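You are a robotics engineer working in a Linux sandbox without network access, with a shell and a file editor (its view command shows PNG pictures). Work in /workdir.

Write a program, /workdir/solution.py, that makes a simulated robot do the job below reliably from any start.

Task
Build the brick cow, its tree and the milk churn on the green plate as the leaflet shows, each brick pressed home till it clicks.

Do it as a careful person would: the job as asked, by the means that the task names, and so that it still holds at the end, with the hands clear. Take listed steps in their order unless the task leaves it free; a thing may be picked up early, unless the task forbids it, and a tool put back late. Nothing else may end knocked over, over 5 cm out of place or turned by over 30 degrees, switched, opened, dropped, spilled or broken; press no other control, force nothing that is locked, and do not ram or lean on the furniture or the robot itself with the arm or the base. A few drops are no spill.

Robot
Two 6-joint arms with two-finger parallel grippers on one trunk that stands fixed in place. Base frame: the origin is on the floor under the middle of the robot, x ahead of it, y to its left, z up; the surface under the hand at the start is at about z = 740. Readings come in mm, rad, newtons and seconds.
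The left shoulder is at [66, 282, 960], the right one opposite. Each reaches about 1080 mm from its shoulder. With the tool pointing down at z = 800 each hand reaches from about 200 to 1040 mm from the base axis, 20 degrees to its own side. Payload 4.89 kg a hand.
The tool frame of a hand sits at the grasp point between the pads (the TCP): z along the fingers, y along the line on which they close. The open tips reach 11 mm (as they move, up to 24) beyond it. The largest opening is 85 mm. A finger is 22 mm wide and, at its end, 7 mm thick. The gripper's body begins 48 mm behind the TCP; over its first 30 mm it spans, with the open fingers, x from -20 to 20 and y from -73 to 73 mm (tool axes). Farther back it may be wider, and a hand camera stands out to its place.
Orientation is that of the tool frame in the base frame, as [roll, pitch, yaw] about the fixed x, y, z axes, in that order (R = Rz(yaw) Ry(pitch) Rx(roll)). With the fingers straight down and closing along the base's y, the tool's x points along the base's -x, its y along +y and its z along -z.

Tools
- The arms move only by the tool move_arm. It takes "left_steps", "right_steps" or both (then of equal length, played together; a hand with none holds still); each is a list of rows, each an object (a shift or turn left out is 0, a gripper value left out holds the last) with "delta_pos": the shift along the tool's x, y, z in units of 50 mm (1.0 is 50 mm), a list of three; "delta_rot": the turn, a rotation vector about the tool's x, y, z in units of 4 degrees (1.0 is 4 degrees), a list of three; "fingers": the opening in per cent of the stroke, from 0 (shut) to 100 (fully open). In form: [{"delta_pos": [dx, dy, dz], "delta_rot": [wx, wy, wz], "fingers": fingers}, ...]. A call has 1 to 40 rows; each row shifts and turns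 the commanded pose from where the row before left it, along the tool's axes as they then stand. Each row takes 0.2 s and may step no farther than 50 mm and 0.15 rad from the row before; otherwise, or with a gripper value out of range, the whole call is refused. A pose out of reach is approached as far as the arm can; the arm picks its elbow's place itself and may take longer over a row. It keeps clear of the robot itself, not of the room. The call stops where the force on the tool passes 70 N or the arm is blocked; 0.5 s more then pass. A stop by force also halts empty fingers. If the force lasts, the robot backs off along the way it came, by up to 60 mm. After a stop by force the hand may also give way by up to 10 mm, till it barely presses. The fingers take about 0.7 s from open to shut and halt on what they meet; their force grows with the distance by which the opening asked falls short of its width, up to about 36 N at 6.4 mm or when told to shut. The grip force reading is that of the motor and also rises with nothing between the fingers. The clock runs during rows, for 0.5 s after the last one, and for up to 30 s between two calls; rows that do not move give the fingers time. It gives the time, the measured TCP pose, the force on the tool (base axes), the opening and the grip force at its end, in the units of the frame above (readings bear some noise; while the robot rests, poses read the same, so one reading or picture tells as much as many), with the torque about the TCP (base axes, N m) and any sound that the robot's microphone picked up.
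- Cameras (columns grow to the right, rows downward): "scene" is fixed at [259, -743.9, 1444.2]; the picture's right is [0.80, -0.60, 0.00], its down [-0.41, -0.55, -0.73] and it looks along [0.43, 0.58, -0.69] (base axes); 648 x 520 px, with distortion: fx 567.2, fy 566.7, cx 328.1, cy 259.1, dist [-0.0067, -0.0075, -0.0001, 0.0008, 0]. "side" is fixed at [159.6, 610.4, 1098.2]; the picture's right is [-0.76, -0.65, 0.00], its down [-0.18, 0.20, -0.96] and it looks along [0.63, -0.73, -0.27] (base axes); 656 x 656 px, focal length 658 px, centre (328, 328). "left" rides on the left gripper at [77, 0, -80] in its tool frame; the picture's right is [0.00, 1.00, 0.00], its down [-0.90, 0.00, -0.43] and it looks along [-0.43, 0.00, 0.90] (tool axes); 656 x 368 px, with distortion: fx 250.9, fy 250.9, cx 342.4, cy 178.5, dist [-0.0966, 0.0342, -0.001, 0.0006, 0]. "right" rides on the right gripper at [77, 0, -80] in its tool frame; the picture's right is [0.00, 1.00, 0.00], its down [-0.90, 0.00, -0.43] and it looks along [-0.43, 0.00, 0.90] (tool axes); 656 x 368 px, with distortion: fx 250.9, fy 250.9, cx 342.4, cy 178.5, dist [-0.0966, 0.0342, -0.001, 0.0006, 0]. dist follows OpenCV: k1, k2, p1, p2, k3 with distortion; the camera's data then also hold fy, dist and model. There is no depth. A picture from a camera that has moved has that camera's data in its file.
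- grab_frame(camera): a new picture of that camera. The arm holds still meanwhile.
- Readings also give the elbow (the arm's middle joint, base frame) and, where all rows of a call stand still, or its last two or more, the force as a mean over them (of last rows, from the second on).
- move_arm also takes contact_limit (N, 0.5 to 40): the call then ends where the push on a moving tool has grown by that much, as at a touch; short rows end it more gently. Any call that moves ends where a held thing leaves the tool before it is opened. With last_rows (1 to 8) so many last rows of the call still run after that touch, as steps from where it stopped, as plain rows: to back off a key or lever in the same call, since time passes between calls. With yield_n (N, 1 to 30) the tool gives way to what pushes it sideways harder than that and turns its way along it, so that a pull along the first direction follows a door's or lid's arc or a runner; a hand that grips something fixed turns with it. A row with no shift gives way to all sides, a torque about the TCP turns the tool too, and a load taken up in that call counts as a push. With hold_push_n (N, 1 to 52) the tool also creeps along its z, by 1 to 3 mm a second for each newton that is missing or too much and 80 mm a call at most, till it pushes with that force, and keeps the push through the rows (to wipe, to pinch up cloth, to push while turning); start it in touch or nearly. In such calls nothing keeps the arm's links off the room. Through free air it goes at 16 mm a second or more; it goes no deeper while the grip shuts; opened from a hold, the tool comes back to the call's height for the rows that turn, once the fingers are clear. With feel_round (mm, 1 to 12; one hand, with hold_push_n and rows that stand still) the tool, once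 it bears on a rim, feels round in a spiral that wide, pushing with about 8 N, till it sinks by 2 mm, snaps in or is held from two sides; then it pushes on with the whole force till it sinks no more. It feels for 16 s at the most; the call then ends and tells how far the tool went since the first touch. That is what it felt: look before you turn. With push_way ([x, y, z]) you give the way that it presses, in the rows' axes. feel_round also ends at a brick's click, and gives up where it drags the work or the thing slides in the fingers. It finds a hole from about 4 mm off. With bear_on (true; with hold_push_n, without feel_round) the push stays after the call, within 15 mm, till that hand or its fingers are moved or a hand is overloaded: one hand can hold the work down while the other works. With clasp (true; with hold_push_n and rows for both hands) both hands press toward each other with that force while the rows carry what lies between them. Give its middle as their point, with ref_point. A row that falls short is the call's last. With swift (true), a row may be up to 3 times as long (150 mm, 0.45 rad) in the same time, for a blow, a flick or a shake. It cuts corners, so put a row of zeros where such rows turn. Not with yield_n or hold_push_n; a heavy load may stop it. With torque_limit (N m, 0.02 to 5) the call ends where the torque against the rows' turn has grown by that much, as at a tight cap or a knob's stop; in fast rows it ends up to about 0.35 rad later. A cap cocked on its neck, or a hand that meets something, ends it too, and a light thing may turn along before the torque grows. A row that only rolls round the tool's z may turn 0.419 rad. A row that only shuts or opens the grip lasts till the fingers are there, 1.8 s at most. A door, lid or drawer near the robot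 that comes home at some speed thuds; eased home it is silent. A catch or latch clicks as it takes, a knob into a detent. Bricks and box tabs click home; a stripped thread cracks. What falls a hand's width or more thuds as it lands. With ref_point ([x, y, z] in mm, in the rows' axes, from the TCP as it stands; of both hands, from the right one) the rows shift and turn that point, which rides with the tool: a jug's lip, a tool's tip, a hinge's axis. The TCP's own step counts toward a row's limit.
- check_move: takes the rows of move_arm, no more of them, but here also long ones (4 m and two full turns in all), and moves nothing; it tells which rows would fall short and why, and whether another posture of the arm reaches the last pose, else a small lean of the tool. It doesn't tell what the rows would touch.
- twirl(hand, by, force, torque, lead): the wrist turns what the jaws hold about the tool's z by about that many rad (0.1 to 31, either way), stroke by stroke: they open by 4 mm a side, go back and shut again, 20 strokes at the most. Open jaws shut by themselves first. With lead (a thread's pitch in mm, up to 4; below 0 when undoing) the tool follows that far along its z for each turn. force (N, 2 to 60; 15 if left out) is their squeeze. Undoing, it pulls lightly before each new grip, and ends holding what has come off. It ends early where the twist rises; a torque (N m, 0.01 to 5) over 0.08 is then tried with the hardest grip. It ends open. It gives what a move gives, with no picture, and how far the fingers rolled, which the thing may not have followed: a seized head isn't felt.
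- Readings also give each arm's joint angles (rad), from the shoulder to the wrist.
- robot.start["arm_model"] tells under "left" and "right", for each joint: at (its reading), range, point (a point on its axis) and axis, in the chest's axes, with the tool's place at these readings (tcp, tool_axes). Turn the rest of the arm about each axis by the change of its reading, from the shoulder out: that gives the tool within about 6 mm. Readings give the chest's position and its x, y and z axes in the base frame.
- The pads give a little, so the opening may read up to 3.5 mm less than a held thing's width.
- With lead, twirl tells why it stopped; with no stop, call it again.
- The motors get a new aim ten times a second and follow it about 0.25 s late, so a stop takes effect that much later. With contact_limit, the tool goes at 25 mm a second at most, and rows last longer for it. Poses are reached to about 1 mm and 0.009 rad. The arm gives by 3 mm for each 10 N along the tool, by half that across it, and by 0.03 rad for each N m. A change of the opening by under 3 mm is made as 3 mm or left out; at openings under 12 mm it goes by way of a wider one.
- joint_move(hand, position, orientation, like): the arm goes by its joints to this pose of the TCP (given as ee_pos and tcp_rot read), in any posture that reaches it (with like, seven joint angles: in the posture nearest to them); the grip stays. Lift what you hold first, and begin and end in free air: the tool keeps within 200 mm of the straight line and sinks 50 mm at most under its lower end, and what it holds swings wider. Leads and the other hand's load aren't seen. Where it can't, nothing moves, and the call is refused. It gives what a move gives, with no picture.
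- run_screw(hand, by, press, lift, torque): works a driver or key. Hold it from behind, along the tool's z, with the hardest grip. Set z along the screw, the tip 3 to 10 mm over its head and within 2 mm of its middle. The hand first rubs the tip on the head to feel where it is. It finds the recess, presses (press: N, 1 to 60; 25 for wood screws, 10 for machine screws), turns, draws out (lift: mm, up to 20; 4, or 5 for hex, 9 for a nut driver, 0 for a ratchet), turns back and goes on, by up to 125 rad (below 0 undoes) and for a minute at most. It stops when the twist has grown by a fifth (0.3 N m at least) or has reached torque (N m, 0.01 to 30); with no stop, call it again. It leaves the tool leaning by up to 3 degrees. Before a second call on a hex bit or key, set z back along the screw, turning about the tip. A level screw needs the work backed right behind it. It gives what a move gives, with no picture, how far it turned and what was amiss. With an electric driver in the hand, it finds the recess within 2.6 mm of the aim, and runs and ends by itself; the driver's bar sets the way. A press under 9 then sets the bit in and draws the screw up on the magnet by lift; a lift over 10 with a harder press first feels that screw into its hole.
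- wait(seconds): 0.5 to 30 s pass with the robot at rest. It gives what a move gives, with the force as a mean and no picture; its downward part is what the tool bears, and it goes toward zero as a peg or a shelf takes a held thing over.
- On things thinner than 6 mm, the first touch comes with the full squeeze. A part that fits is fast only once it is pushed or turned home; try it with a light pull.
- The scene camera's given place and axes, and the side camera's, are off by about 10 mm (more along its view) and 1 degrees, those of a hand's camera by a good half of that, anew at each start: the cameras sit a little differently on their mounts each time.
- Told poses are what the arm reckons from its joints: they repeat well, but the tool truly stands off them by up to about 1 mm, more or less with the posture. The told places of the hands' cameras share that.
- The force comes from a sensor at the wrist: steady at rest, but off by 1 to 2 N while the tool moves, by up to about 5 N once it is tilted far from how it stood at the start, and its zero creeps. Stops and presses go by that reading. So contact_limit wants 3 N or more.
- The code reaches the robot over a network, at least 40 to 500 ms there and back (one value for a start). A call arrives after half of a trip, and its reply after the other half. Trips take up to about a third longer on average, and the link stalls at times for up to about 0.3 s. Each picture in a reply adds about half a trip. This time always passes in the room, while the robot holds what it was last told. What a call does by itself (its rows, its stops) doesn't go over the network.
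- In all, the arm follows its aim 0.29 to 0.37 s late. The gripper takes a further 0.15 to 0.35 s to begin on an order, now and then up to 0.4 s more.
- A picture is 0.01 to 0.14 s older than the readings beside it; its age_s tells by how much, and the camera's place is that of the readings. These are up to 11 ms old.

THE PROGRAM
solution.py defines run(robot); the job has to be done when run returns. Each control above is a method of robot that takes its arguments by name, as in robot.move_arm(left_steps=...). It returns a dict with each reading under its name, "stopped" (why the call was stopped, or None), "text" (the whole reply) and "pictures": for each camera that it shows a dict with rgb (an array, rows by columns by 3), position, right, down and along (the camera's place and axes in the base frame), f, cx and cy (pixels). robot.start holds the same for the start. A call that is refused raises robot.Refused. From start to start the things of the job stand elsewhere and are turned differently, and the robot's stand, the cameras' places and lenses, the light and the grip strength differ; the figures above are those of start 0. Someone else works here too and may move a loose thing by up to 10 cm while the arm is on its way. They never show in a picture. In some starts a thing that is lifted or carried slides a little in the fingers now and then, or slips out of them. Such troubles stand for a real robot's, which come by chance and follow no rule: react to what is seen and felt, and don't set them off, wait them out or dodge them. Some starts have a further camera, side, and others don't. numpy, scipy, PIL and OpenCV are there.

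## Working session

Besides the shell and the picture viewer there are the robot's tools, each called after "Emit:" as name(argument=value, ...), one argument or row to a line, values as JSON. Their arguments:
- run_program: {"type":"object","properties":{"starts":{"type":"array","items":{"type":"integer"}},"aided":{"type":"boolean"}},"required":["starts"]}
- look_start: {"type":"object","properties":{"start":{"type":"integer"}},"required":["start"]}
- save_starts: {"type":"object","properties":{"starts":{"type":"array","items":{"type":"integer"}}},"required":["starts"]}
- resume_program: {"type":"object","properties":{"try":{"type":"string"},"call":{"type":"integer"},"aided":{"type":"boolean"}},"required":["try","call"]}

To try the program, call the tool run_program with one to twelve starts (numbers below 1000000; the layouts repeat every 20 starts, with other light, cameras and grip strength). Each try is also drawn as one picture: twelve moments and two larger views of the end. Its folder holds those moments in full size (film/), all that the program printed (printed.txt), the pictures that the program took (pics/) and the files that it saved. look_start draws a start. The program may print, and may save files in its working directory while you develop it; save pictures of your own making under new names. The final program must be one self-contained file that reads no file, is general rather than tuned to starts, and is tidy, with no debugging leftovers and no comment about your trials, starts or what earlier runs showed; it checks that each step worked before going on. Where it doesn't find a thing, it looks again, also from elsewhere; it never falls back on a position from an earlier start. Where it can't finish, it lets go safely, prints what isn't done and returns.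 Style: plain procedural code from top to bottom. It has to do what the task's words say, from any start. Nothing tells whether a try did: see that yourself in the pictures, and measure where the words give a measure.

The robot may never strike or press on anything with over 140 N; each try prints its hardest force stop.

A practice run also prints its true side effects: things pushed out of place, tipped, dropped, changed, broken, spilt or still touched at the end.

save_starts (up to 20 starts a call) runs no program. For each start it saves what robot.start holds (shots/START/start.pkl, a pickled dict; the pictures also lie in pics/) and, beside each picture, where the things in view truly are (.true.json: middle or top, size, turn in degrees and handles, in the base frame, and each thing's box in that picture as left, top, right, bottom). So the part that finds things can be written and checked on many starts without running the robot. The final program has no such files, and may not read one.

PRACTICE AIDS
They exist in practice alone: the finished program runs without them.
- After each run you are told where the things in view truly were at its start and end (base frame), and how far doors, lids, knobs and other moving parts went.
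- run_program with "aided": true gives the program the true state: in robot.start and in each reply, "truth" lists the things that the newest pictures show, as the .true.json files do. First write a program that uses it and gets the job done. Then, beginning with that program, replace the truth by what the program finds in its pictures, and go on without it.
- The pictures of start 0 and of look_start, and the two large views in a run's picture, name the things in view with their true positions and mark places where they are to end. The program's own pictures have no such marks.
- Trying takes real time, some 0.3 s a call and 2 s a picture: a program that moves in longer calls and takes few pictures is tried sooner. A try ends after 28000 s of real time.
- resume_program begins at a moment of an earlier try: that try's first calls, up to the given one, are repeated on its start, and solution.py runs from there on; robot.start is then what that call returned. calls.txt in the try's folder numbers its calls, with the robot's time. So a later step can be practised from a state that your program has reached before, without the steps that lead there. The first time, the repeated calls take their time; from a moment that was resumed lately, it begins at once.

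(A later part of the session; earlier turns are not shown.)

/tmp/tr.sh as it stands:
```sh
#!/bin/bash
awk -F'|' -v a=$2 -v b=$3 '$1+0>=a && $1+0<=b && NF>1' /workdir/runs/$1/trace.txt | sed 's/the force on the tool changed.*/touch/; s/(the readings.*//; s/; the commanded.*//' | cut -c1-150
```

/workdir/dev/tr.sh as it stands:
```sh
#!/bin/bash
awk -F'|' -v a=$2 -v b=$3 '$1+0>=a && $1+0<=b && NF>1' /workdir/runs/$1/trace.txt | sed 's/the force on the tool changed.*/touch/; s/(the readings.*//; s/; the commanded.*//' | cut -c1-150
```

Emit:
run_program(
  starts=[71,72,73,74,75,76,77,78],
  aided=true,
)

```text
start 71: the program ran to its end; ended at 1376 s after 772 calls; force stops 0; side effects: none; picture: runs/024_start71/film.png
truly, at the start (base frame, mm): green base plate middle [586.0, -73.0, 745.0], turned -87.0 degrees; black two-by-two brick middle [453.0, -99.0, 752.0], turned -77.0 degrees; black two-by-two brick middle [752.0, 23.0, 752.0], turned -99.0 degrees; white two-by-two brick middle [670.0, -301.0, 752.0], turned 119.0 degrees; white two-by-two brick middle [508.0, 126.0, 752.0], turned -102.0 degrees; white two-by-six brick middle [537.0, 248.0, 752.0], turned -81.0 degrees; brown two-by-two brick middle [551.0, 391.0, 752.0], turned 20.0 degrees; white two-by-two brick middle [488.0, 461.0, 752.0], turned -66.0 degrees; brown two-by-three brick middle [468.0, 239.0, 752.0], turned 143.0 degrees; white two-by-four building plate middle [681.0, 111.0, 745.0], turned 11.0 degrees; red two-by-three brick middle [845.0, 190.0, 752.0], turned -50.0 degrees; white two-by-four brick middle [508.0, -543.0, 752.0], turned 87.0 degrees; brown two-by-four brick middle [815.0, 282.0, 752.0], turned 173.0 degrees; pink two-by-two sloped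 brick middle [581.0, -352.0, 752.0], turned -74.0 degrees; yellow round brick middle [693.0, -151.0, 752.0], turned 107.0 degrees; yellow round brick middle [714.0, -402.0, 752.0], turned 31.0 degrees
truly, at the end (base frame, mm): green base plate middle [587.0, -74.0, 745.0], turned -86.0 degrees; black two-by-two brick middle [624.0, -151.0, 758.0], turned -86.0 degrees; black two-by-two brick middle [620.0, -88.0, 758.0], turned -86.0 degrees; white two-by-two brick middle [624.0, -151.0, 777.0], turned 94.0 degrees; white two-by-two brick middle [620.0, -88.0, 777.0], turned -176.0 degrees; white two-by-six brick middle [622.0, -119.0, 797.0], turned -86.0 degrees; brown two-by-two brick middle [625.0, -151.0, 816.0], turned 4.0 degrees; white two-by-two brick middle [622.0, -119.0, 816.0], turned -176.0 degrees; brown two-by-three brick middle [619.0, -80.0, 816.0], turned 94.0 degrees; white two-by-four building plate middle [624.0, -135.0, 829.0], turned -86.0 degrees; red two-by-three brick middle [619.0, -79.0, 835.0], turned -86.0 degrees; white two-by-four brick middle [619.0, -71.0, 854.0], turned -86.0 degrees; brown two-by-four brick middle [620.0, -87.0, 873.0], turned -176.0 degrees; pink two-by-two sloped brick middle [618.0, -55.0, 873.0], turned 94.0 degrees; yellow round brick middle [596.0, -81.0, 893.0], turned 142.0 degrees; yellow round brick middle [644.0, -77.0, 892.0], turned 35.0 degrees
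236|422 !FAULT drop from 35.00 shift 0 white 2x2
241|431 !dropped white 2x2
243|432 !landed [-2.87 0.30 3.71 -0.05 -0.06 0.27]
293|521 !FAULT drop from 20.00 shift 0 red 2x3
298|529 !dropped red 2x3
300|531 !landed [-0.11 -0.37 3.63 0.06 0.11 0.24]
300|531 !no click red 2x3
324|575 !FAULT drop from 7.00 shift 0 white 2x4 plate
329|584 !dropped white 2x4 plate
331|586 !landed [0.06 0.03 3.48 0.01 -0.04 -0.11]
331|586 !no click white 2x4 plate
474|857 !FAULT drop from 7.00 shift 0 brown round
479|866 !dropped brown round
482|869 !landed [0.06 -0.67 3.20 0.04 -0.05 0.11]
482|869 !no click brown round
506|920 !FAULT drop from 35.00 shift 0 grey round
511|929 !dropped grey round
514|933 !landed [-0.03 0.84 3.48 0.02 -0.02 0.09]
514|933 !no click grey round
529|958 !no click grey round
561|1009 !firm up {'click': 16, 'pop': 0} 1
577|1035 !firm up {'click': 16, 'pop': 0} 1
593|1062 !firm up {'click': 16, 'pop': 0} 1
609|1086 !firm up {'click': 16, 'pop': 0} 1
609|1086 !no click grey round
637|1140 !FAULT drop from 10.50 shift 0 brown round
642|1148 !dropped brown round
645|1152 !landed [0.23 -0.34 3.16 -0.12 -0.00 -0.30]
645|1152 !no click brown round
689|1243 !FAULT drop from 35.00 shift 0 lime 2x2
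694|1252 !dropped lime 2x2
696|1254 !landed [-0.56 1.08 3.44 -0.23 0.13 -0.13]
696|1254 !no click lime 2x2
723|1299 !firm up {'click': 19, 'pop': 0} 1
739|1322 !firm up {'click': 19, 'pop': 0} 1
755|1349 !firm up {'click': 19, 'pop': 0} 1
771|1373 !firm up {'click': 19, 'pop': 0} 1
Not done: a joint that has not clicked home
calls 773 real s 871

start 72: the program ran to its end; ended at 1259 s after 783 calls; force stops 0; side effects: none; picture: runs/024_start72/film.png
truly, at the start (base frame, mm): green base plate middle [688.0, -80.0, 745.0], turned -89.0 degrees; black two-by-two brick middle [769.0, 397.0, 752.0], turned 104.0 degrees; black two-by-two brick middle [503.0, -387.0, 752.0], turned -20.0 degrees; white two-by-two brick middle [527.0, -20.0, 752.0], turned -143.0 degrees; white two-by-two brick middle [498.0, 266.0, 752.0], turned -115.0 degrees; white two-by-six brick middle [587.0, 309.0, 752.0], turned -135.0 degrees; brown two-by-two brick middle [565.0, 190.0, 752.0], turned 11.0 degrees; white two-by-two brick middle [751.0, 139.0, 752.0], turned 79.0 degrees; brown two-by-three brick middle [651.0, 172.0, 752.0], turned -46.0 degrees; white two-by-four building plate middle [553.0, 109.0, 745.0], turned 66.0 degrees; red two-by-three brick middle [682.0, 73.0, 752.0], turned -68.0 degrees; white two-by-four brick middle [612.0, -440.0, 752.0], turned 171.0 degrees; brown two-by-four brick middle [502.0, 450.0, 752.0], turned -85.0 degrees; pink two-by-two sloped brick middle [523.0, -309.0, 752.0], turned 172.0 degrees; yellow round brick middle [617.0, -260.0, 752.0], turned 50.0 degrees; yellow round brick middle [661.0, -253.0, 752.0], turned 142.0 degrees
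truly, at the end (base frame, mm): green base plate middle [684.0, -83.0, 745.0], turned -88.0 degrees; black two-by-two brick middle [716.0, -98.0, 758.0], turned 92.0 degrees; black two-by-two brick middle [719.0, -162.0, 758.0], turned 2.0 degrees; white two-by-two brick middle [716.0, -98.0, 777.0], turned -88.0 degrees; white two-by-two brick middle [718.0, -130.0, 816.0], turned -178.0 degrees; white two-by-six brick middle [717.0, -130.0, 797.0], turned 92.0 degrees; brown two-by-two brick middle [719.0, -162.0, 816.0], turned 2.0 degrees; white two-by-two brick middle [719.0, -162.0, 777.0], turned 92.0 degrees; brown two-by-three brick middle [716.0, -90.0, 816.0], turned -88.0 degrees; white two-by-four building plate middle [718.0, -146.0, 829.0], turned -88.0 degrees; red two-by-three brick middle [716.0, -90.0, 835.0], turned -88.0 degrees; white two-by-four brick middle [716.0, -82.0, 854.0], turned -88.0 degrees; brown two-by-four brick middle [717.0, -98.0, 873.0], turned -178.0 degrees; pink two-by-two sloped brick middle [716.0, -66.0, 873.0], turned 92.0 degrees; yellow round brick middle [693.0, -91.0, 893.0], turned 65.0 degrees; yellow round brick middle [741.0, -89.0, 893.0], turned 156.0 degrees
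92|148 !FAULT drop from 7.00 shift 0 black 2x2
97|155 !dropped black 2x2
99|157 !landed [-0.46 -0.11 2.98 0.07 0.11 0.11]
99|157 !no click black 2x2
178|275 !FAULT drop from 35.00 shift 0 white 2x2
183|282 !dropped white 2x2
185|284 !landed [-0.58 1.32 3.64 -0.12 0.12 -0.02]
185|284 !no click white 2x2
262|402 !FAULT drop from 7.00 shift 0 white 2x2
267|410 !dropped white 2x2
269|411 !landed [0.01 -0.02 3.51 -0.16 0.03 0.28]
269|411 !no click white 2x2
334|515 !FAULT drop from 20.00 shift 0 white 2x4 plate
339|523 !dropped white 2x4 plate
341|525 !landed [3.53 0.00 3.88 -0.11 -0.26 0.27]
380|585 !FAULT drop from 35.00 shift 0 white 2x4
385|593 !dropped white 2x4
387|594 !landed [-0.04 0.07 3.46 -0.11 -0.03 0.22]
387|594 !no click white 2x4
432|672 !put back pink slope
435|680 !dropped pink slope
435|680 !search [524.10 -309.70]
456|710 !put back pink slope
472|742 !FAULT drop from 10.50 shift 0 pink slope
477|749 !dropped pink slope
479|751 !landed [3.20 -0.62 3.48 -0.23 0.02 0.80]
519|815 !no click yellow round
519|815 !put back yellow round
572|909 !dropped brown round
575|912 !search [672.00 -31.60]
588|926 !voted brown round [617.13 38.74 755.30] 2.79
600|950 !lying brown round [617.13 34.74 759.30] 6.28 misfit 15.23 centre [614.95 31.82 754.28] up [0.34 -0.94 0.05] x [-0.03 0.04 1.00]
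600|950 !righting right width 31.45 approach [-0.09 0.24 -0.97] release [0.24 -0.67 -0.71] up [0.15 -0.43 0.89] at [581.83 84.86 746.48]
623|994 !plate found [683.00 -83.00 739.30 0.00 0.00 91.51]
642|1022 !search [582.00 84.00]
721|1154 !FAULT drop from 35.00 shift 0 brown round
726|1161 !dropped brown round
729|1164 !landed [-0.66 0.37 3.10 0.14 0.02 -0.27]
729|1164 !no click brown round
The cow, the tree and the churn are built.
calls 784 real s 812

start 73: the program ran to its end; ended at 1800 s after 1085 calls; force stops 0; side effects: none; picture: runs/024_start73/film.png
truly, at the start (base frame, mm): green base plate middle [724.0, -218.0, 745.0], turned -7.0 degrees; black two-by-two brick middle [514.0, 86.0, 752.0], turned 32.0 degrees; black two-by-two brick middle [781.0, -107.0, 752.0], turned -148.0 degrees; white two-by-two brick middle [543.0, -370.0, 752.0], turned -45.0 degrees; white two-by-two brick middle [621.0, 198.0, 752.0], turned 23.0 degrees; white two-by-six brick middle [686.0, 11.0, 752.0], turned -138.0 degrees; brown two-by-two brick middle [557.0, -11.0, 752.0], turned 137.0 degrees; white two-by-two brick middle [623.0, 128.0, 752.0], turned -22.0 degrees; brown two-by-three brick middle [574.0, -177.0, 752.0], turned 22.0 degrees; white two-by-four building plate middle [710.0, 199.0, 745.0], turned -105.0 degrees; red two-by-three brick middle [568.0, -90.0, 752.0], turned 127.0 degrees; white two-by-four brick middle [834.0, -500.0, 752.0], turned -164.0 degrees; brown two-by-four brick middle [816.0, 164.0, 752.0], turned 53.0 degrees; pink two-by-two sloped brick middle [606.0, -650.0, 752.0], turned -87.0 degrees; yellow round brick middle [669.0, -332.0, 752.0], turned -119.0 degrees; yellow round brick middle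 [517.0, -248.0, 752.0], turned 63.0 degrees
truly, at the end (base frame, mm): green base plate middle [727.0, -222.0, 745.0], turned -8.0 degrees; black two-by-two brick middle [811.0, -201.0, 758.0], turned -8.0 degrees; black two-by-two brick middle [747.0, -192.0, 758.0], turned 172.0 degrees; white two-by-two brick middle [747.0, -192.0, 777.0], turned -8.0 degrees; white two-by-two brick middle [811.0, -201.0, 777.0], turned -8.0 degrees; white two-by-six brick middle [779.0, -197.0, 797.0], turned 172.0 degrees; brown two-by-two brick middle [811.0, -201.0, 816.0], turned 82.0 degrees; white two-by-two brick middle [779.0, -197.0, 816.0], turned -98.0 degrees; brown two-by-three brick middle [740.0, -191.0, 816.0], turned -8.0 degrees; white two-by-four building plate middle [795.0, -199.0, 829.0], turned 172.0 degrees; red two-by-three brick middle [740.0, -191.0, 835.0], turned 172.0 degrees; white two-by-four brick middle [732.0, -190.0, 854.0], turned 172.0 degrees; brown two-by-four brick middle [748.0, -192.0, 873.0], turned 82.0 degrees; pink two-by-two sloped brick middle [716.0, -187.0, 874.0], turned 172.0 degrees; yellow round brick middle [737.0, -214.0, 893.0], turned -97.0 degrees; yellow round brick middle [744.0, -167.0, 892.0], turned 85.0 degrees
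32
415|694 !lying brown 2x3 [680.00 -42.00 743.83] 7.85 misfit 14.13 centre [679.78 -52.10 753.63] up [0.01 -0.03 1.00] x [-0.40 0.92 0.03]
417|703 !search [678.00 -52.00]
429|719 !voted brown 2x3 [688.00 -54.00 743.83] 3.25
441|743 !lying brown 2x3 [688.00 -58.00 743.83] 7.78 misfit 14.52 centre [679.69 -52.05 753.29] up [-0.01 -0.01 1.00] x [-0.40 0.92 0.00]
443|748 !search [677.00 -52.00]
456|765 !voted brown 2x3 [688.00 -54.00 743.83] 3.32
468|788 !lying brown 2x3 [688.00 -58.00 743.83] 7.93 misfit 14.62 centre [679.59 -51.91 753.41] up [-0.00 -0.01 1.00] x [-0.40 0.92 0.01]
487|822 !no click brown 2x3
500|840 !no click from above brown 2x3
502|842 !search [735.68 -188.93]
514|856 !voted brown 2x3 [737.28 -190.00 795.83] 2.79
526|879 !lying brown 2x3 [729.28 -190.00 807.83] 7.47 misfit 3.99 centre [736.13 -190.11 819.89] up [-0.02 0.05 -1.00] x [0.99 -0.14 -0.03]
526|879 !righting left width 31.80 approach [0.70 -0.07 -0.71] release [-0.08 -0.70 -0.71] up [-0.11 -0.99 0.03] at [760.11 -69.00 763.72]
550|932 !plate found [723.00 -220.00 739.83 0.00 0.00 172.66]
562|947 !voted brown 2x3 [760.00 -82.00 771.83] 3.57
574|970 !lying brown 2x3 [760.00 -78.00 767.83] 8.31 misfit 9.76 centre [761.25 -81.13 761.67] up [-0.08 -1.00 -0.03] x [-0.08 -0.02 1.00]
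574|970 !righting right width 31.80 approach [0.10 0.49 -0.86] release [-0.06 -0.70 -0.71] up [-0.02 -0.28 0.96] at [758.83 -84.49 746.64]
723|1226 !FAULT drop from 7.00 shift 0 pink slope
728|1234 !dropped pink slope
730|1236 !landed [-1.27 0.25 3.59 -0.60 0.09 0.16]
730|1236 !no click pink slope
745|1257 !no click pink slope
780|1303 !firm up {'click': 13, 'pop': 1} 1
797|1326 !firm up {'click': 13, 'pop': 1} 1
797|1326 !no click pink slope
825|1370 !FAULT drop from 20.00 shift 0 yellow round
830|1377 !dropped yellow round
832|1379 !landed [-0.07 0.09 3.49 -0.04 -0.62 -0.00]
832|1379 !no click yellow round
896|1493 !FAULT drop from 10.50 shift 0 grey round
901|1501 !dropped grey round
904|1505 !landed [-0.47 0.10 3.82 0.32 0.09 0.19]
904|1505 !no click grey round
919|1529 !no click grey round
979|1632 !FAULT drop from 20.00 shift 0 lime 4x4 plate
984|1641 !dropped lime 4x4 plate
986|1643 !landed [0.60 0.10 2.97 -0.05 -0.50 -0.06]
986|1643 !no click lime 4x4 plate
1034|1724 !firm up {'click': 20, 'pop': 1} 1
1050|1748 !firm up {'click': 20, 'pop': 1} 1
1067|1773 !firm up {'click': 20, 'pop': 1} 1
1084|1797 !firm up {'click': 20, 'pop': 1} 1
Not done: a joint that has not clicked home
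calls 1086 real s 1041

start 74: the program ran to its end; ended at 1224 s after 652 calls; force stops 0; side effects: none; picture: runs/024_start74/film.png
truly, at the start (base frame, mm): green base plate middle [545.0, -100.0, 745.0], turned -174.0 degrees; black two-by-two brick middle [671.0, 230.0, 752.0], turned 113.0 degrees; black two-by-two brick middle [513.0, 75.0, 752.0], turned 76.0 degrees; white two-by-two brick middle [551.0, -319.0, 752.0], turned 172.0 degrees; white two-by-two brick middle [519.0, 372.0, 752.0], turned 96.0 degrees; white two-by-six brick middle [678.0, 81.0, 752.0], turned 14.0 degrees; brown two-by-two brick middle [570.0, 240.0, 752.0], turned 172.0 degrees; white two-by-two brick middle [482.0, 429.0, 752.0], turned -10.0 degrees; brown two-by-three brick middle [498.0, 231.0, 752.0], turned -162.0 degrees; white two-by-four building plate middle [426.0, 89.0, 745.0], turned 15.0 degrees; red two-by-three brick middle [585.0, 66.0, 752.0], turned -59.0 degrees; white two-by-four brick middle [457.0, -281.0, 752.0], turned -153.0 degrees; brown two-by-four brick middle [739.0, 218.0, 752.0], turned 78.0 degrees; pink two-by-two sloped brick middle [464.0, -487.0, 752.0], turned 105.0 degrees; yellow round brick middle [700.0, -305.0, 752.0], turned -95.0 degrees; yellow round brick middle [524.0, -496.0, 752.0], turned -155.0 degrees
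truly, at the end (base frame, mm): green base plate middle [544.0, -100.0, 745.0], turned -174.0 degrees; black two-by-two brick middle [556.0, -67.0, 758.0], turned 96.0 degrees; black two-by-two brick middle [620.0, -61.0, 758.0], turned 6.0 degrees; white two-by-two brick middle [588.0, -64.0, 816.0], turned -174.0 degrees; white two-by-two brick middle [620.0, -61.0, 777.0], turned 96.0 degrees; white two-by-six brick middle [588.0, -64.0, 797.0], turned 6.0 degrees; brown two-by-two brick middle [620.0, -61.0, 816.0], turned -174.0 degrees; white two-by-two brick middle [557.0, -67.0, 777.0], turned 6.0 degrees; brown two-by-three brick middle [549.0, -68.0, 816.0], turned -174.0 degrees; white two-by-four building plate middle [604.0, -62.0, 829.0], turned 6.0 degrees; red two-by-three brick middle [548.0, -68.0, 835.0], turned -175.0 degrees; white two-by-four brick middle [540.0, -68.0, 854.0], turned -175.0 degrees; brown two-by-four brick middle [556.0, -67.0, 873.0], turned -85.0 degrees; pink two-by-two sloped brick middle [525.0, -70.0, 873.0], turned -175.0 degrees; yellow round brick middle [546.0, -44.0, 893.0], turned -60.0 degrees; yellow round brick middle [551.0, -92.0, 893.0], turned -91.0 degrees
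148|281 !put back white 2x2
208|395 !FAULT drop from 7.00 shift 0 brown 2x2
213|404 !dropped brown 2x2
215|406 !landed [-0.00 -0.43 3.45 -0.24 0.02 0.06]
215|406 !no click brown 2x2
257|483 !FAULT drop from 7.00 shift 0 brown 2x3
262|493 !dropped brown 2x3
264|495 !landed [-0.21 0.28 2.96 0.04 -0.19 -0.14]
264|495 !no click brown 2x3
306|572 !FAULT drop from 20.00 shift 0 white 2x4 plate
311|581 !dropped white 2x4 plate
313|582 !landed [3.27 -0.09 3.84 0.05 -0.25 1.17]
369|683 !FAULT drop from 20.00 shift 0 brown 2x4
374|692 !dropped brown 2x4
376|694 !landed [-0.33 1.12 3.56 0.21 -0.11 -0.08]
376|694 !no click brown 2x4
399|739 !FAULT drop from 20.00 shift 0 pink slope
404|748 !dropped pink slope
406|750 !landed [3.25 -0.49 3.55 -0.04 0.23 0.67]
473|879 !FAULT drop from 35.00 shift 0 brown round
478|888 !dropped brown round
481|892 !landed [-0.79 -0.18 3.49 -0.05 -0.05 -0.19]
481|892 !no click brown round
504|943 !FAULT drop from 7.00 shift 16 grey round
509|952 !dropped grey round
512|955 !search [454.30 -39.40]
525|973 !voted grey round [460.00 -42.00 755.54] 4.22
537|999 !lying grey round [460.00 -42.00 763.54] 9.00 misfit 6.11 centre [458.48 -42.93 760.55] up [-0.07 0.07 0.99] x [0.99 0.09 0.06]
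537|999 !righting right width 31.51 approach [0.26 0.10 -0.96] release [0.26 -0.02 -0.97] up [-0.00 0.00 1.00] at [544.49 49.74 739.54]
559|1043 !plate found [543.00 -100.00 739.54 -0.00 -0.00 -174.82]
The cow, the tree and the churn are built.
calls 653 real s 736

start 75: the program ran to its end; ended at 1123 s after 700 calls; force stops 0; side effects: none; picture: runs/024_start75/film.png
truly, at the start (base frame, mm): green base plate middle [690.0, -174.0, 745.0], turned -84.0 degrees; black two-by-two brick middle [805.0, -125.0, 752.0], turned -70.0 degrees; black two-by-two brick middle [592.0, -384.0, 752.0], turned -35.0 degrees; white two-by-two brick middle [753.0, -387.0, 752.0], turned -24.0 degrees; white two-by-two brick middle [853.0, 20.0, 752.0], turned 24.0 degrees; white two-by-six brick middle [732.0, 32.0, 752.0], turned 79.0 degrees; brown two-by-two brick middle [814.0, 141.0, 752.0], turned 142.0 degrees; white two-by-two brick middle [866.0, 338.0, 752.0], turned 70.0 degrees; brown two-by-three brick middle [625.0, -33.0, 752.0], turned 161.0 degrees; white two-by-four building plate middle [624.0, 171.0, 745.0], turned -170.0 degrees; red two-by-three brick middle [577.0, -96.0, 752.0], turned 4.0 degrees; white two-by-four brick middle [570.0, -188.0, 752.0], turned -91.0 degrees; brown two-by-four brick middle [633.0, 282.0, 752.0], turned -131.0 degrees; pink two-by-two sloped brick middle [844.0, -277.0, 752.0], turned 89.0 degrees; yellow round brick middle [782.0, -338.0, 752.0], turned -19.0 degrees; yellow round brick middle [562.0, -478.0, 752.0], turned -66.0 degrees
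truly, at the end (base frame, mm): green base plate middle [691.0, -175.0, 745.0], turned -84.0 degrees; black two-by-two brick middle [651.0, -99.0, 758.0], turned -84.0 degrees; black two-by-two brick middle [658.0, -162.0, 758.0], turned 6.0 degrees; white two-by-two brick middle [652.0, -99.0, 777.0], turned 6.0 degrees; white two-by-two brick middle [655.0, -131.0, 816.0], turned -84.0 degrees; white two-by-six brick middle [655.0, -131.0, 797.0], turned 96.0 degrees; brown two-by-two brick middle [652.0, -99.0, 816.0], turned -174.0 degrees; white two-by-two brick middle [658.0, -162.0, 777.0], turned 96.0 degrees; brown two-by-three brick middle [659.0, -171.0, 816.0], turned 96.0 degrees; white two-by-four building plate middle [654.0, -115.0, 829.0], turned 96.0 degrees; red two-by-three brick middle [659.0, -171.0, 835.0], turned -84.0 degrees; white two-by-four brick middle [660.0, -179.0, 854.0], turned -84.0 degrees; brown two-by-four brick middle [659.0, -163.0, 874.0], turned -174.0 degrees; pink two-by-two sloped brick middle [662.0, -195.0, 873.0], turned -84.0 degrees; yellow round brick middle [636.0, -174.0, 893.0], turned -13.0 degrees; yellow round brick middle [684.0, -169.0, 892.0], turned -41.0 degrees
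92|153 !FAULT drop from 7.00 shift 0 black 2x2
97|161 !dropped black 2x2
99|162 !landed [-1.16 -0.20 3.71 0.07 0.09 -0.08]
99|162 !no click black 2x2
149|240 !FAULT drop from 7.00 shift 0 white 2x2
154|248 !dropped white 2x2
156|249 !landed [-0.46 0.17 3.74 0.07 -0.16 -0.28]
156|249 !no click white 2x2
188|303 !no click white 2x2
201|319 !no click from above white 2x2
274|432 !dropped white 2x2
274|432 !search [841.50 7.90]
314|493 !put back brown 2x3
353|560 !FAULT drop from 35.00 shift 0 red 2x3
358|568 !dropped red 2x3
360|570 !landed [-0.14 0.45 3.35 0.23 -0.12 0.02]
360|570 !no click red 2x3
399|634 !search [570.00 -188.00]
423|670 !FAULT drop from 7.00 shift 0 white 2x4
428|678 !dropped white 2x4
430|679 !landed [-0.12 -0.02 3.65 -0.39 -0.01 0.11]
430|679 !no click white 2x4
475|762 !FAULT drop from 7.00 shift 0 pink slope
480|770 !dropped pink slope
482|772 !landed [0.68 0.57 3.55 0.38 -0.03 -0.20]
482|772 !no click pink slope
497|794 !no click pink slope
554|881 !FAULT drop from 10.50 shift 0 yellow round
559|889 !dropped yellow round
561|890 !landed [0.03 -1.56 3.53 -0.35 -0.43 -0.00]
561|890 !no click yellow round
583|933 !FAULT drop from 20.00 shift 0 brown round
588|941 !dropped brown round
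591|944 !landed [-0.32 -0.18 3.65 -0.13 -0.23 -0.21]
591|944 !no click brown round
666|1069 !no click lime 4x4 plate
The cow, the tree and the churn are built.
calls 701 real s 697

start 76: the program ran to its end; ended at 1190 s after 776 calls; force stops 0; side effects: none; picture: runs/024_start76/film.png
truly, at the start (base frame, mm): green base plate middle [644.0, -161.0, 745.0], turned -89.0 degrees; black two-by-two brick middle [774.0, 269.0, 752.0], turned 8.0 degrees; black two-by-two brick middle [679.0, -22.0, 752.0], turned 180.0 degrees; white two-by-two brick middle [644.0, -350.0, 752.0], turned 175.0 degrees; white two-by-two brick middle [712.0, 250.0, 752.0], turned 166.0 degrees; white two-by-six brick middle [721.0, 150.0, 752.0], turned 18.0 degrees; brown two-by-two brick middle [580.0, 56.0, 752.0], turned -146.0 degrees; white two-by-two brick middle [762.0, -87.0, 752.0], turned 28.0 degrees; brown two-by-three brick middle [665.0, 38.0, 752.0], turned -173.0 degrees; white two-by-four building plate middle [529.0, 258.0, 745.0], turned -116.0 degrees; red two-by-three brick middle [758.0, -171.0, 752.0], turned 143.0 degrees; white two-by-four brick middle [576.0, -305.0, 752.0], turned -168.0 degrees; brown two-by-four brick middle [847.0, 306.0, 752.0], turned 175.0 degrees; pink two-by-two sloped brick middle [783.0, -293.0, 752.0], turned -2.0 degrees; yellow round brick middle [836.0, -346.0, 752.0], turned 50.0 degrees; yellow round brick middle [524.0, -14.0, 752.0], turned 171.0 degrees
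truly, at the end (base frame, mm): green base plate middle [638.0, -157.0, 745.0], turned -89.0 degrees; black two-by-two brick middle [606.0, -142.0, 758.0], turned 1.0 degrees; black two-by-two brick middle [606.0, -78.0, 758.0], turned -179.0 degrees; white two-by-two brick middle [606.0, -110.0, 816.0], turned -89.0 degrees; white two-by-two brick middle [606.0, -78.0, 777.0], turned -179.0 degrees; white two-by-six brick middle [606.0, -110.0, 796.0], turned -89.0 degrees; brown two-by-two brick middle [606.0, -78.0, 816.0], turned -89.0 degrees; white two-by-two brick middle [606.0, -142.0, 777.0], turned 91.0 degrees; brown two-by-three brick middle [607.0, -150.0, 816.0], turned -89.0 degrees; white two-by-four building plate middle [606.0, -94.0, 829.0], turned -89.0 degrees; red two-by-three brick middle [607.0, -150.0, 835.0], turned -89.0 degrees; white two-by-four brick middle [607.0, -158.0, 854.0], turned -89.0 degrees; brown two-by-four brick middle [607.0, -142.0, 873.0], turned -179.0 degrees; pink two-by-two sloped brick middle [607.0, -174.0, 873.0], turned -89.0 degrees; yellow round brick middle [583.0, -150.0, 893.0], turned 64.0 degrees; yellow round brick middle [631.0, -150.0, 892.0], turned 154.0 degrees
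170|265 !FAULT drop from 10.50 shift 0 white 2x2
175|273 !dropped white 2x2
177|274 !landed [0.42 0.19 3.83 -0.03 0.06 0.16]
177|274 !no click white 2x2
222|340 !FAULT drop from 7.00 shift 0 brown 2x2
227|348 !dropped brown 2x2
229|349 !landed [-0.54 -0.60 3.10 -0.10 0.10 0.06]
229|349 !no click brown 2x2
293|454 !FAULT drop from 35.00 shift 0 red 2x3
298|462 !dropped red 2x3
300|464 !landed [-0.25 -0.40 3.61 0.12 0.02 -0.04]
300|464 !no click red 2x3
431|677 !FAULT drop from 20.00 shift 0 yellow round
436|684 !dropped yellow round
438|686 !landed [0.05 0.45 3.65 -0.26 0.02 0.00]
438|686 !no click yellow round
459|723 !FAULT drop from 10.50 shift 0 brown round
464|731 !dropped brown round
467|734 !landed [0.09 0.69 3.55 -0.19 -0.12 0.22]
467|734 !no click brown round
490|778 !FAULT drop from 7.00 shift 0 grey round
495|786 !dropped grey round
498|790 !landed [-0.49 0.43 3.72 -0.16 -0.13 0.02]
498|790 !no click grey round
514|815 !no click grey round
549|860 !firm up {'click': 16, 'pop': 0} 1
566|882 !firm up {'click': 16, 'pop': 0} 1
584|905 !firm up {'click': 16, 'pop': 0} 1
600|927 !firm up {'click': 16, 'pop': 0} 1
600|927 !no click grey round
629|974 !dropped brown round
629|974 !search [656.60 -317.70]
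672|1040 !FAULT drop from 35.00 shift 0 lime 4x4 plate
677|1048 !dropped lime 4x4 plate
679|1050 !landed [0.25 0.20 3.88 -0.06 0.15 0.18]
679|1050 !no click lime 4x4 plate
727|1122 !firm up {'click': 19, 'pop': 0} 1
743|1145 !firm up {'click': 19, 'pop': 0} 1
759|1166 !firm up {'click': 19, 'pop': 0} 1
775|1187 !firm up {'click': 19, 'pop': 0} 1
Not done: a joint that has not clicked home
calls 777 real s 770

start 77: the program ran to its end; ended at 949 s after 646 calls; force stops 0; side effects: none; picture: runs/024_start77/film.png
truly, at the start (base frame, mm): green base plate middle [552.0, -174.0, 745.0], turned -4.0 degrees; black two-by-two brick middle [644.0, 246.0, 752.0], turned -4.0 degrees; black two-by-two brick middle [540.0, -425.0, 752.0], turned -29.0 degrees; white two-by-two brick middle [478.0, -455.0, 752.0], turned 96.0 degrees; white two-by-two brick middle [554.0, -52.0, 752.0], turned -163.0 degrees; white two-by-six brick middle [429.0, 128.0, 752.0], turned -90.0 degrees; brown two-by-two brick middle [646.0, 90.0, 752.0], turned 152.0 degrees; white two-by-two brick middle [550.0, 10.0, 752.0], turned -149.0 degrees; brown two-by-three brick middle [473.0, 32.0, 752.0], turned -113.0 degrees; white two-by-four building plate middle [497.0, 214.0, 745.0], turned -8.0 degrees; red two-by-three brick middle [651.0, 4.0, 752.0], turned -178.0 degrees; white two-by-four brick middle [648.0, -306.0, 752.0], turned 159.0 degrees; brown two-by-four brick middle [569.0, 100.0, 752.0], turned 58.0 degrees; pink two-by-two sloped brick middle [598.0, -662.0, 752.0], turned 155.0 degrees; yellow round brick middle [514.0, -287.0, 752.0], turned -56.0 degrees; yellow round brick middle [707.0, -482.0, 752.0], turned 137.0 degrees
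truly, at the end (base frame, mm): green base plate middle [553.0, -174.0, 745.0], turned -5.0 degrees; black two-by-two brick middle [572.0, -143.0, 758.0], turned -95.0 degrees; black two-by-two brick middle [635.0, -148.0, 758.0], turned -5.0 degrees; white two-by-two brick middle [572.0, -143.0, 777.0], turned 85.0 degrees; white two-by-two brick middle [604.0, -145.0, 816.0], turned 175.0 degrees; white two-by-six brick middle [604.0, -145.0, 797.0], turned 175.0 degrees; brown two-by-two brick middle [635.0, -148.0, 816.0], turned 85.0 degrees; white two-by-two brick middle [635.0, -148.0, 777.0], turned 175.0 degrees; brown two-by-three brick middle [564.0, -142.0, 816.0], turned 175.0 degrees; white two-by-four building plate middle [619.0, -146.0, 829.0], turned -5.0 degrees; red two-by-three brick middle [564.0, -142.0, 835.0], turned 175.0 degrees; white two-by-four brick middle [556.0, -141.0, 854.0], turned 175.0 degrees; brown two-by-four brick middle [572.0, -142.0, 873.0], turned 85.0 degrees; pink two-by-two sloped brick middle [540.0, -140.0, 873.0], turned 175.0 degrees; yellow round brick middle [562.0, -165.0, 893.0], turned -15.0 degrees; yellow round brick middle [566.0, -118.0, 892.0], turned -169.0 degrees
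134|196 !FAULT drop from 20.00 shift 0 white 2x2
139|203 !dropped white 2x2
141|205 !landed [-0.08 0.48 3.82 0.21 -0.00 -0.00]
141|205 !no click white 2x2
163|233 !FAULT drop from 10.50 shift 0 white 2x2
168|240 !dropped white 2x2
170|241 !landed [-2.82 -0.19 3.85 0.17 -0.08 -0.30]
179|253 !put back white 2x2
347|495 !FAULT drop from 10.50 shift 0 white 2x4
352|503 !dropped white 2x4
354|504 !landed [0.07 0.06 3.68 -0.32 0.36 -0.09]
354|504 !no click white 2x4
416|600 !dropped yellow round
418|602 !search [600.50 -100.00]
441|633 !FAULT drop from 20.00 shift 0 yellow round
446|640 !dropped yellow round
448|641 !landed [-0.42 -0.06 3.48 -0.45 -0.08 -0.00]
448|641 !no click yellow round
492|711 !FAULT drop from 20.00 shift 0 brown round
497|718 !dropped brown round
500|721 !landed [0.28 0.45 3.06 -0.40 0.19 0.29]
500|721 !no click brown round
522|760 !FAULT drop from 10.50 shift 0 grey round
527|767 !dropped grey round
530|770 !landed [-0.25 -0.01 3.44 -0.13 -0.22 -0.14]
530|770 !no click grey round
544|789 !no click grey round
611|896 !put back lime 2x2
627|923 !FAULT drop from 20.00 shift 0 lime 2x2
632|931 !dropped lime 2x2
634|932 !landed [0.20 0.28 3.55 -0.29 -0.33 -0.26]
634|932 !no click lime 2x2
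The cow, the tree and the churn are built.
calls 647 real s 637

start 78: the program ran to its end; ended at 1245 s after 895 calls; force stops 0; side effects: none; picture: runs/024_start78/film.png
truly, at the start (base frame, mm): green base plate middle [709.0, -159.0, 745.0], turned -87.0 degrees; black two-by-two brick middle [594.0, 241.0, 752.0], turned 82.0 degrees; black two-by-two brick middle [907.0, -334.0, 752.0], turned 124.0 degrees; white two-by-two brick middle [721.0, -294.0, 752.0], turned -4.0 degrees; white two-by-two brick middle [612.0, 139.0, 752.0], turned 163.0 degrees; white two-by-six brick middle [790.0, 223.0, 752.0], turned 169.0 degrees; brown two-by-two brick middle [714.0, 140.0, 752.0], turned -38.0 degrees; white two-by-two brick middle [631.0, 8.0, 752.0], turned -17.0 degrees; brown two-by-three brick middle [908.0, -8.0, 752.0], turned -108.0 degrees; white two-by-four building plate middle [787.0, 43.0, 745.0], turned -156.0 degrees; red two-by-three brick middle [593.0, -74.0, 752.0], turned -119.0 degrees; white two-by-four brick middle [679.0, -459.0, 752.0], turned -47.0 degrees; brown two-by-four brick middle [684.0, 16.0, 752.0], turned -91.0 degrees; pink two-by-two sloped brick middle [644.0, -303.0, 752.0], turned -174.0 degrees; yellow round brick middle [617.0, -354.0, 752.0], turned 55.0 degrees; yellow round brick middle [715.0, -337.0, 752.0], turned -144.0 degrees
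truly, at the end (base frame, mm): green base plate middle [707.0, -157.0, 745.0], turned -89.0 degrees; black two-by-two brick middle [675.0, -141.0, 758.0], turned 1.0 degrees; black two-by-two brick middle [673.0, -77.0, 758.0], turned 91.0 degrees; white two-by-two brick middle [674.0, -77.0, 777.0], turned 1.0 degrees; white two-by-two brick middle [675.0, -141.0, 777.0], turned 91.0 degrees; white two-by-six brick middle [674.0, -109.0, 797.0], turned 91.0 degrees; brown two-by-two brick middle [674.0, -77.0, 816.0], turned 1.0 degrees; white two-by-two brick middle [674.0, -109.0, 816.0], turned -89.0 degrees; brown two-by-three brick middle [675.0, -149.0, 816.0], turned -89.0 degrees; white two-by-four building plate middle [674.0, -93.0, 829.0], turned -89.0 degrees; red two-by-three brick middle [676.0, -149.0, 835.0], turned -89.0 degrees; white two-by-four brick middle [676.0, -157.0, 854.0], turned 91.0 degrees; brown two-by-four brick middle [676.0, -141.0, 873.0], turned -179.0 degrees; pink two-by-two sloped brick middle [677.0, -173.0, 874.0], turned -89.0 degrees; yellow round brick middle [652.0, -150.0, 893.0], turned 73.0 degrees; yellow round brick middle [700.0, -149.0, 892.0], turned -125.0 degrees
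169|243 !FAULT drop from 35.00 shift 0 white 2x2
174|250 !dropped white 2x2
176|251 !landed [0.60 0.01 3.66 0.08 -0.02 0.08]
176|251 !no click white 2x2
190|271 !search [790.00 223.00]
253|355 !FAULT drop from 20.00 shift 0 white 2x2
258|362 !dropped white 2x2
260|363 !landed [0.04 -4.31 3.77 0.07 -0.10 1.79]
294|415 !FAULT drop from 10.50 shift 0 brown 2x3
299|422 !dropped brown 2x3
301|424 !search [678.10 -144.90]
313|436 !voted brown 2x3 [728.38 -194.77 775.90] 4.14
325|456 !lying brown 2x3 [728.38 -194.77 775.90] 8.17 misfit 9.40 centre [722.26 -191.81 765.08] up [-0.05 -0.98 -0.21] x [1.00 -0.03 -0.06]
325|456 !righting right width 47.80 approach [-0.02 0.71 -0.71] release [0.49 -0.51 -0.71] up [0.15 -0.15 0.98] at [865.78 -56.00 743.25]
347|492 !plate found [710.00 -161.00 739.90 0.00 0.00 -87.48]
464|655 !FAULT drop from 35.00 shift 0 brown 2x4
469|662 !dropped brown 2x4
471|663 !landed [2.86 -0.03 2.98 0.06 -0.25 0.18]
491|688 !no click brown 2x4
504|703 !no click from above brown 2x4
537|749 !FAULT drop from 20.00 shift 0 pink slope
542|756 !dropped pink slope
544|757 !landed [3.79 0.55 3.56 0.47 0.09 0.22]
592|827 !FAULT drop from 10.50 shift 0 yellow round
597|834 !dropped yellow round
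599|836 !landed [0.44 -0.27 3.59 -0.18 -0.40 -0.00]
599|836 !no click yellow round
640|898 !FAULT drop from 35.00 shift 0 grey round
645|905 !dropped grey round
648|908 !landed [-0.23 0.87 3.62 -0.02 -0.05 0.33]
648|908 !no click grey round
663|929 !no click grey round
694|969 !firm up {'click': 16, 'pop': 0} 1
710|991 !firm up {'click': 16, 'pop': 0} 1
726|1010 !firm up {'click': 16, 'pop': 0} 1
742|1029 !firm up {'click': 16, 'pop': 0} 1
742|1029 !no click grey round
844|1180 !firm up {'click': 19, 'pop': 0} 1
861|1202 !firm up {'click': 19, 'pop': 0} 1
877|1222 !firm up {'click': 19, 'pop': 0} 1
894|1242 !firm up {'click': 19, 'pop': 0} 1
Not done: a joint that has not clicked home
calls 896 real s 798
```

```bash
cd /workdir && dev/tr.sh 024_start71 506 640 | grep -v rim | cut -c1-110 | awk 'NR<=34 || /grey/ || (NR>60 && NR<85)'; echo; dev/tr.sh 024_start77 522 565 | grep -v rim | cut -c1-110
```

```text
506|920 !FAULT drop from 35.00 shift 0 grey round
511|929 !dropped grey round
514|933 sight grey round scan 0.68 fit 0.95 moved [-0.03 0.84 -0.02 0.09]
514|933 !landed [-0.03 0.84 3.48 0.02 -0.02 0.09]
514|933 !no click grey round
517|938 plate [-0.24 0.02 -0.44 -0.07 -0.16 -0.11] fit 0.87
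520|945  press 6.00 h 2.65 F 3.80 side [-0.04 0.90] xy [0.26 -0.17]
521|947  press 8.00 h 1.75 F 5.90 side [1.94 0.39] xy [1.04 -0.51]
522|948  press 10.00 h 0.55 F 7.90 side [1.77 0.90] xy [1.54 -0.44]
523|949  press 12.00 h 0.15 F 11.00 side [2.44 2.07] xy [1.23 -0.62]
524|951  press 14.00 h 0.05 F 14.20 side [-0.83 2.54] xy [1.33 -0.63]
525|952  press 16.00 h -0.05 F 18.00 side [0.26 2.28] xy [1.43 -0.63]
526|954  press 18.00 h -0.25 F 22.50 side [-0.38 3.21] xy [1.51 -1.04]
527|955  press 20.00 h -0.35 F 26.70 side [-1.43 3.96] xy [1.50 -1.24]
529|958 !no click grey round
532|962 plate [-2.23 0.77 0.18 0.07 0.11 0.15] fit 0.87
535|969  press 6.00 h 1.23 F 0.20 side [-0.78 0.44] xy [0.27 0.13]
536|971  press 8.00 h 1.03 F 4.50 side [-1.42 1.38] xy [0.27 0.13]
537|972  press 10.00 h 0.83 F 8.50 side [-2.28 2.13] xy [0.27 0.03]
538|974  press 12.00 h 0.73 F 13.10 side [-2.88 3.87] xy [0.36 -0.07]
539|975  press 14.00 h 0.63 F 16.90 side [-1.74 2.81] xy [0.25 -0.27]
540|977  press 16.00 h 0.63 F 20.90 side [-2.17 4.13] xy [0.35 -0.37]
541|978  press 18.00 h 0.53 F 25.20 side [-3.22 5.00] xy [0.44 -0.48]
542|979  press 20.00 h 0.43 F 29.70 side [-4.16 6.05] xy [0.53 -0.68]
543|981  press 22.00 h 0.13 F 34.10 side [-4.80 7.09] xy [0.72 -0.89]
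548|988 plate [0.07 -0.40 0.20 -0.01 0.09 0.15] fit 0.86
551|995  press 6.00 h 0.99 F 0.00 side [-0.38 0.32] xy [0.39 -0.31]
552|996  press 8.00 h 0.89 F 3.80 side [-0.80 1.75] xy [0.39 -0.31]
553|998  press 10.00 h 0.69 F 8.00 side [-1.11 1.67] xy [0.56 -0.82]
554|999  press 12.00 h 0.59 F 12.10 side [-0.30 1.92] xy [0.56 -0.82]
555|1001  press 14.00 h 0.79 F 16.40 side [-1.42 3.39] xy [0.45 -0.92]
556|1002  press 16.00 h 0.69 F 20.70 side [-1.69 4.01] xy [0.54 -1.22]
557|1004  press 18.00 h 0.59 F 25.00 side [-3.74 3.33] xy [0.73 -1.33]
558|1005  press 20.00 h 0.49 F 28.90 side [-4.81 3.89] xy [0.80 -1.84]
600|1073  press 8.00 h 0.04 F 2.20 side [-0.12 1.31] xy [-0.07 0.22]
601|1074  press 10.00 h -0.06 F 6.50 side [-0.56 2.44] xy [-0.08 0.12]
602|1076  press 12.00 h -0.16 F 11.40 side [-0.82 3.25] xy [0.02 0.11]
603|1077  press 14.00 h -0.36 F 15.50 side [-1.15 4.58] xy [-0.08 0.12]
604|1079  press 16.00 h -0.46 F 20.60 side [-1.52 5.30] xy [0.02 0.01]
605|1080  press 18.00 h -0.46 F 22.10 side [-1.49 5.80] xy [0.01 -0.19]
606|1081  press 20.00 h -0.46 F 26.70 side [-1.82 7.02] xy [0.10 -0.29]
607|1083  press 22.00 h -0.46 F 30.90 side [-2.38 7.86] xy [0.18 -0.60]
609|1086 !firm up {'click': 16, 'pop': 0} 1
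609|1086 !no click grey round
612|1092 plate [-0.15 -0.30 -0.30 -0.03 -0.07 0.09] fit 0.78
615|1099  press 6.00 h 1.16 F -0.20 side [0.13 0.39] xy [-0.04 0.35]
616|1100  press 8.00 h 0.96 F 3.50 side [-0.82 1.35] xy [-0.04 0.25]
617|1101  press 10.00 h 0.86 F 7.50 side [-1.67 2.21] xy [-0.04 0.25]
618|1103  press 12.00 h 0.76 F 12.10 side [-2.73 2.98] xy [0.05 0.14]
619|1104  press 14.00 h 0.36 F 16.70 side [-3.26 4.11] xy [0.25 0.13]
620|1106  press 16.00 h 0.36 F 20.80 side [-4.39 5.29] xy [0.44 -0.08]
621|1107  press 18.00 h 0.26 F 25.10 side [-5.12 6.53] xy [0.61 -0.40]
622|1109  press 20.00 h 0.26 F 28.70 side [-3.37 5.81] xy [0.59 -0.69]
623|1110  press 22.00 h 0.16 F 32.60 side [-4.31 6.87] xy [0.67 -1.00]
624|1112  press 24.00 h 0.26 F 37.50 side [-5.29 8.74] xy [1.04 -1.53]
626|1114 PLAN 17 brown round right direct 1.24 at [597.00 112.00] grasp [0.00 0.00 60.00] tilt 0.00
628|1119 sight brown round scan 0.76 fit 0.99 moved [-0.06 -0.15 -0.29 2.72]
632|1127 gripped 31.50 43.30 off [-0.19 -0.09 0.64 -0.14 -0.12 0.26] seen [0.06 0.06 -0.06] 0.80 free [1.67 -1

522|760 !FAULT drop from 10.50 shift 0 grey round
527|767 !dropped grey round
530|770 sight grey round scan 0.75 fit 0.96 moved [-0.23 -0.02 -0.06 -0.14]
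530|770 !landed [-0.25 -0.01 3.44 -0.13 -0.22 -0.14]
530|770 !no click grey round
533|775 plate [0.16 0.11 -0.14 0.01 0.03 -0.02] fit 0.88
536|780  press 6.00 h 2.89 F 4.90 side [1.02 -0.09] xy [-0.22 -0.34]
537|781  press 8.00 h 2.19 F 8.50 side [2.51 0.15] xy [0.32 -0.80]
538|783  press 10.00 h 0.09 F 8.90 side [2.69 0.47] xy [0.01 -0.73]
539|784  press 12.00 h 0.09 F 12.30 side [2.72 -1.02] xy [-0.00 -0.63]
540|785  press 14.00 h -0.01 F 17.20 side [3.61 -0.72] xy [-0.11 -0.54]
541|786  press 16.00 h -0.11 F 22.00 side [2.35 1.19] xy [-0.11 -0.54]
542|787  press 18.00 h -0.41 F 25.90 side [1.92 1.67] xy [-1.10 -0.73]
544|789 !no click grey round
547|793 plate [-2.26 0.27 0.25 0.01 0.06 -0.11] fit 0.92
550|799  press 6.00 h 1.11 F -0.10 side [-0.20 -0.02] xy [-0.22 0.21]
551|800  press 8.00 h 0.71 F 4.30 side [0.23 0.84] xy [-0.22 0.20]
552|801  press 10.00 h 0.51 F 9.90 side [1.26 1.76] xy [-0.31 0.10]
553|802  press 12.00 h 0.41 F 14.50 side [2.08 2.76] xy [-0.30 -0.00]
554|803  press 14.00 h 0.31 F 17.30 side [2.40 2.60] xy [-0.40 -0.01]
555|804  press 16.00 h 0.21 F 21.80 side [1.62 3.55] xy [-0.89 -0.16]
556|805 reply click None
556|805  press 18.00 h -0.49 F 26.20 side [1.67 4.17] xy [-1.99 -0.16]
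558|808 PLAN 17 brown round right direct 1.17 at [488.00 -49.00] grasp [0.00 0.00 -30.00] tilt 0.00
561|814 sight brown round scan 0.76 fit 0.97 moved [0.20 -0.49 -0.30 2.19]
565|821 gripped 31.60 34.60 off [0.11 0.34 0.52 0.05 -0.06 -0.21] seen [0.47 0.11 -0.54] 0.92 free [0.38 0.08 
```

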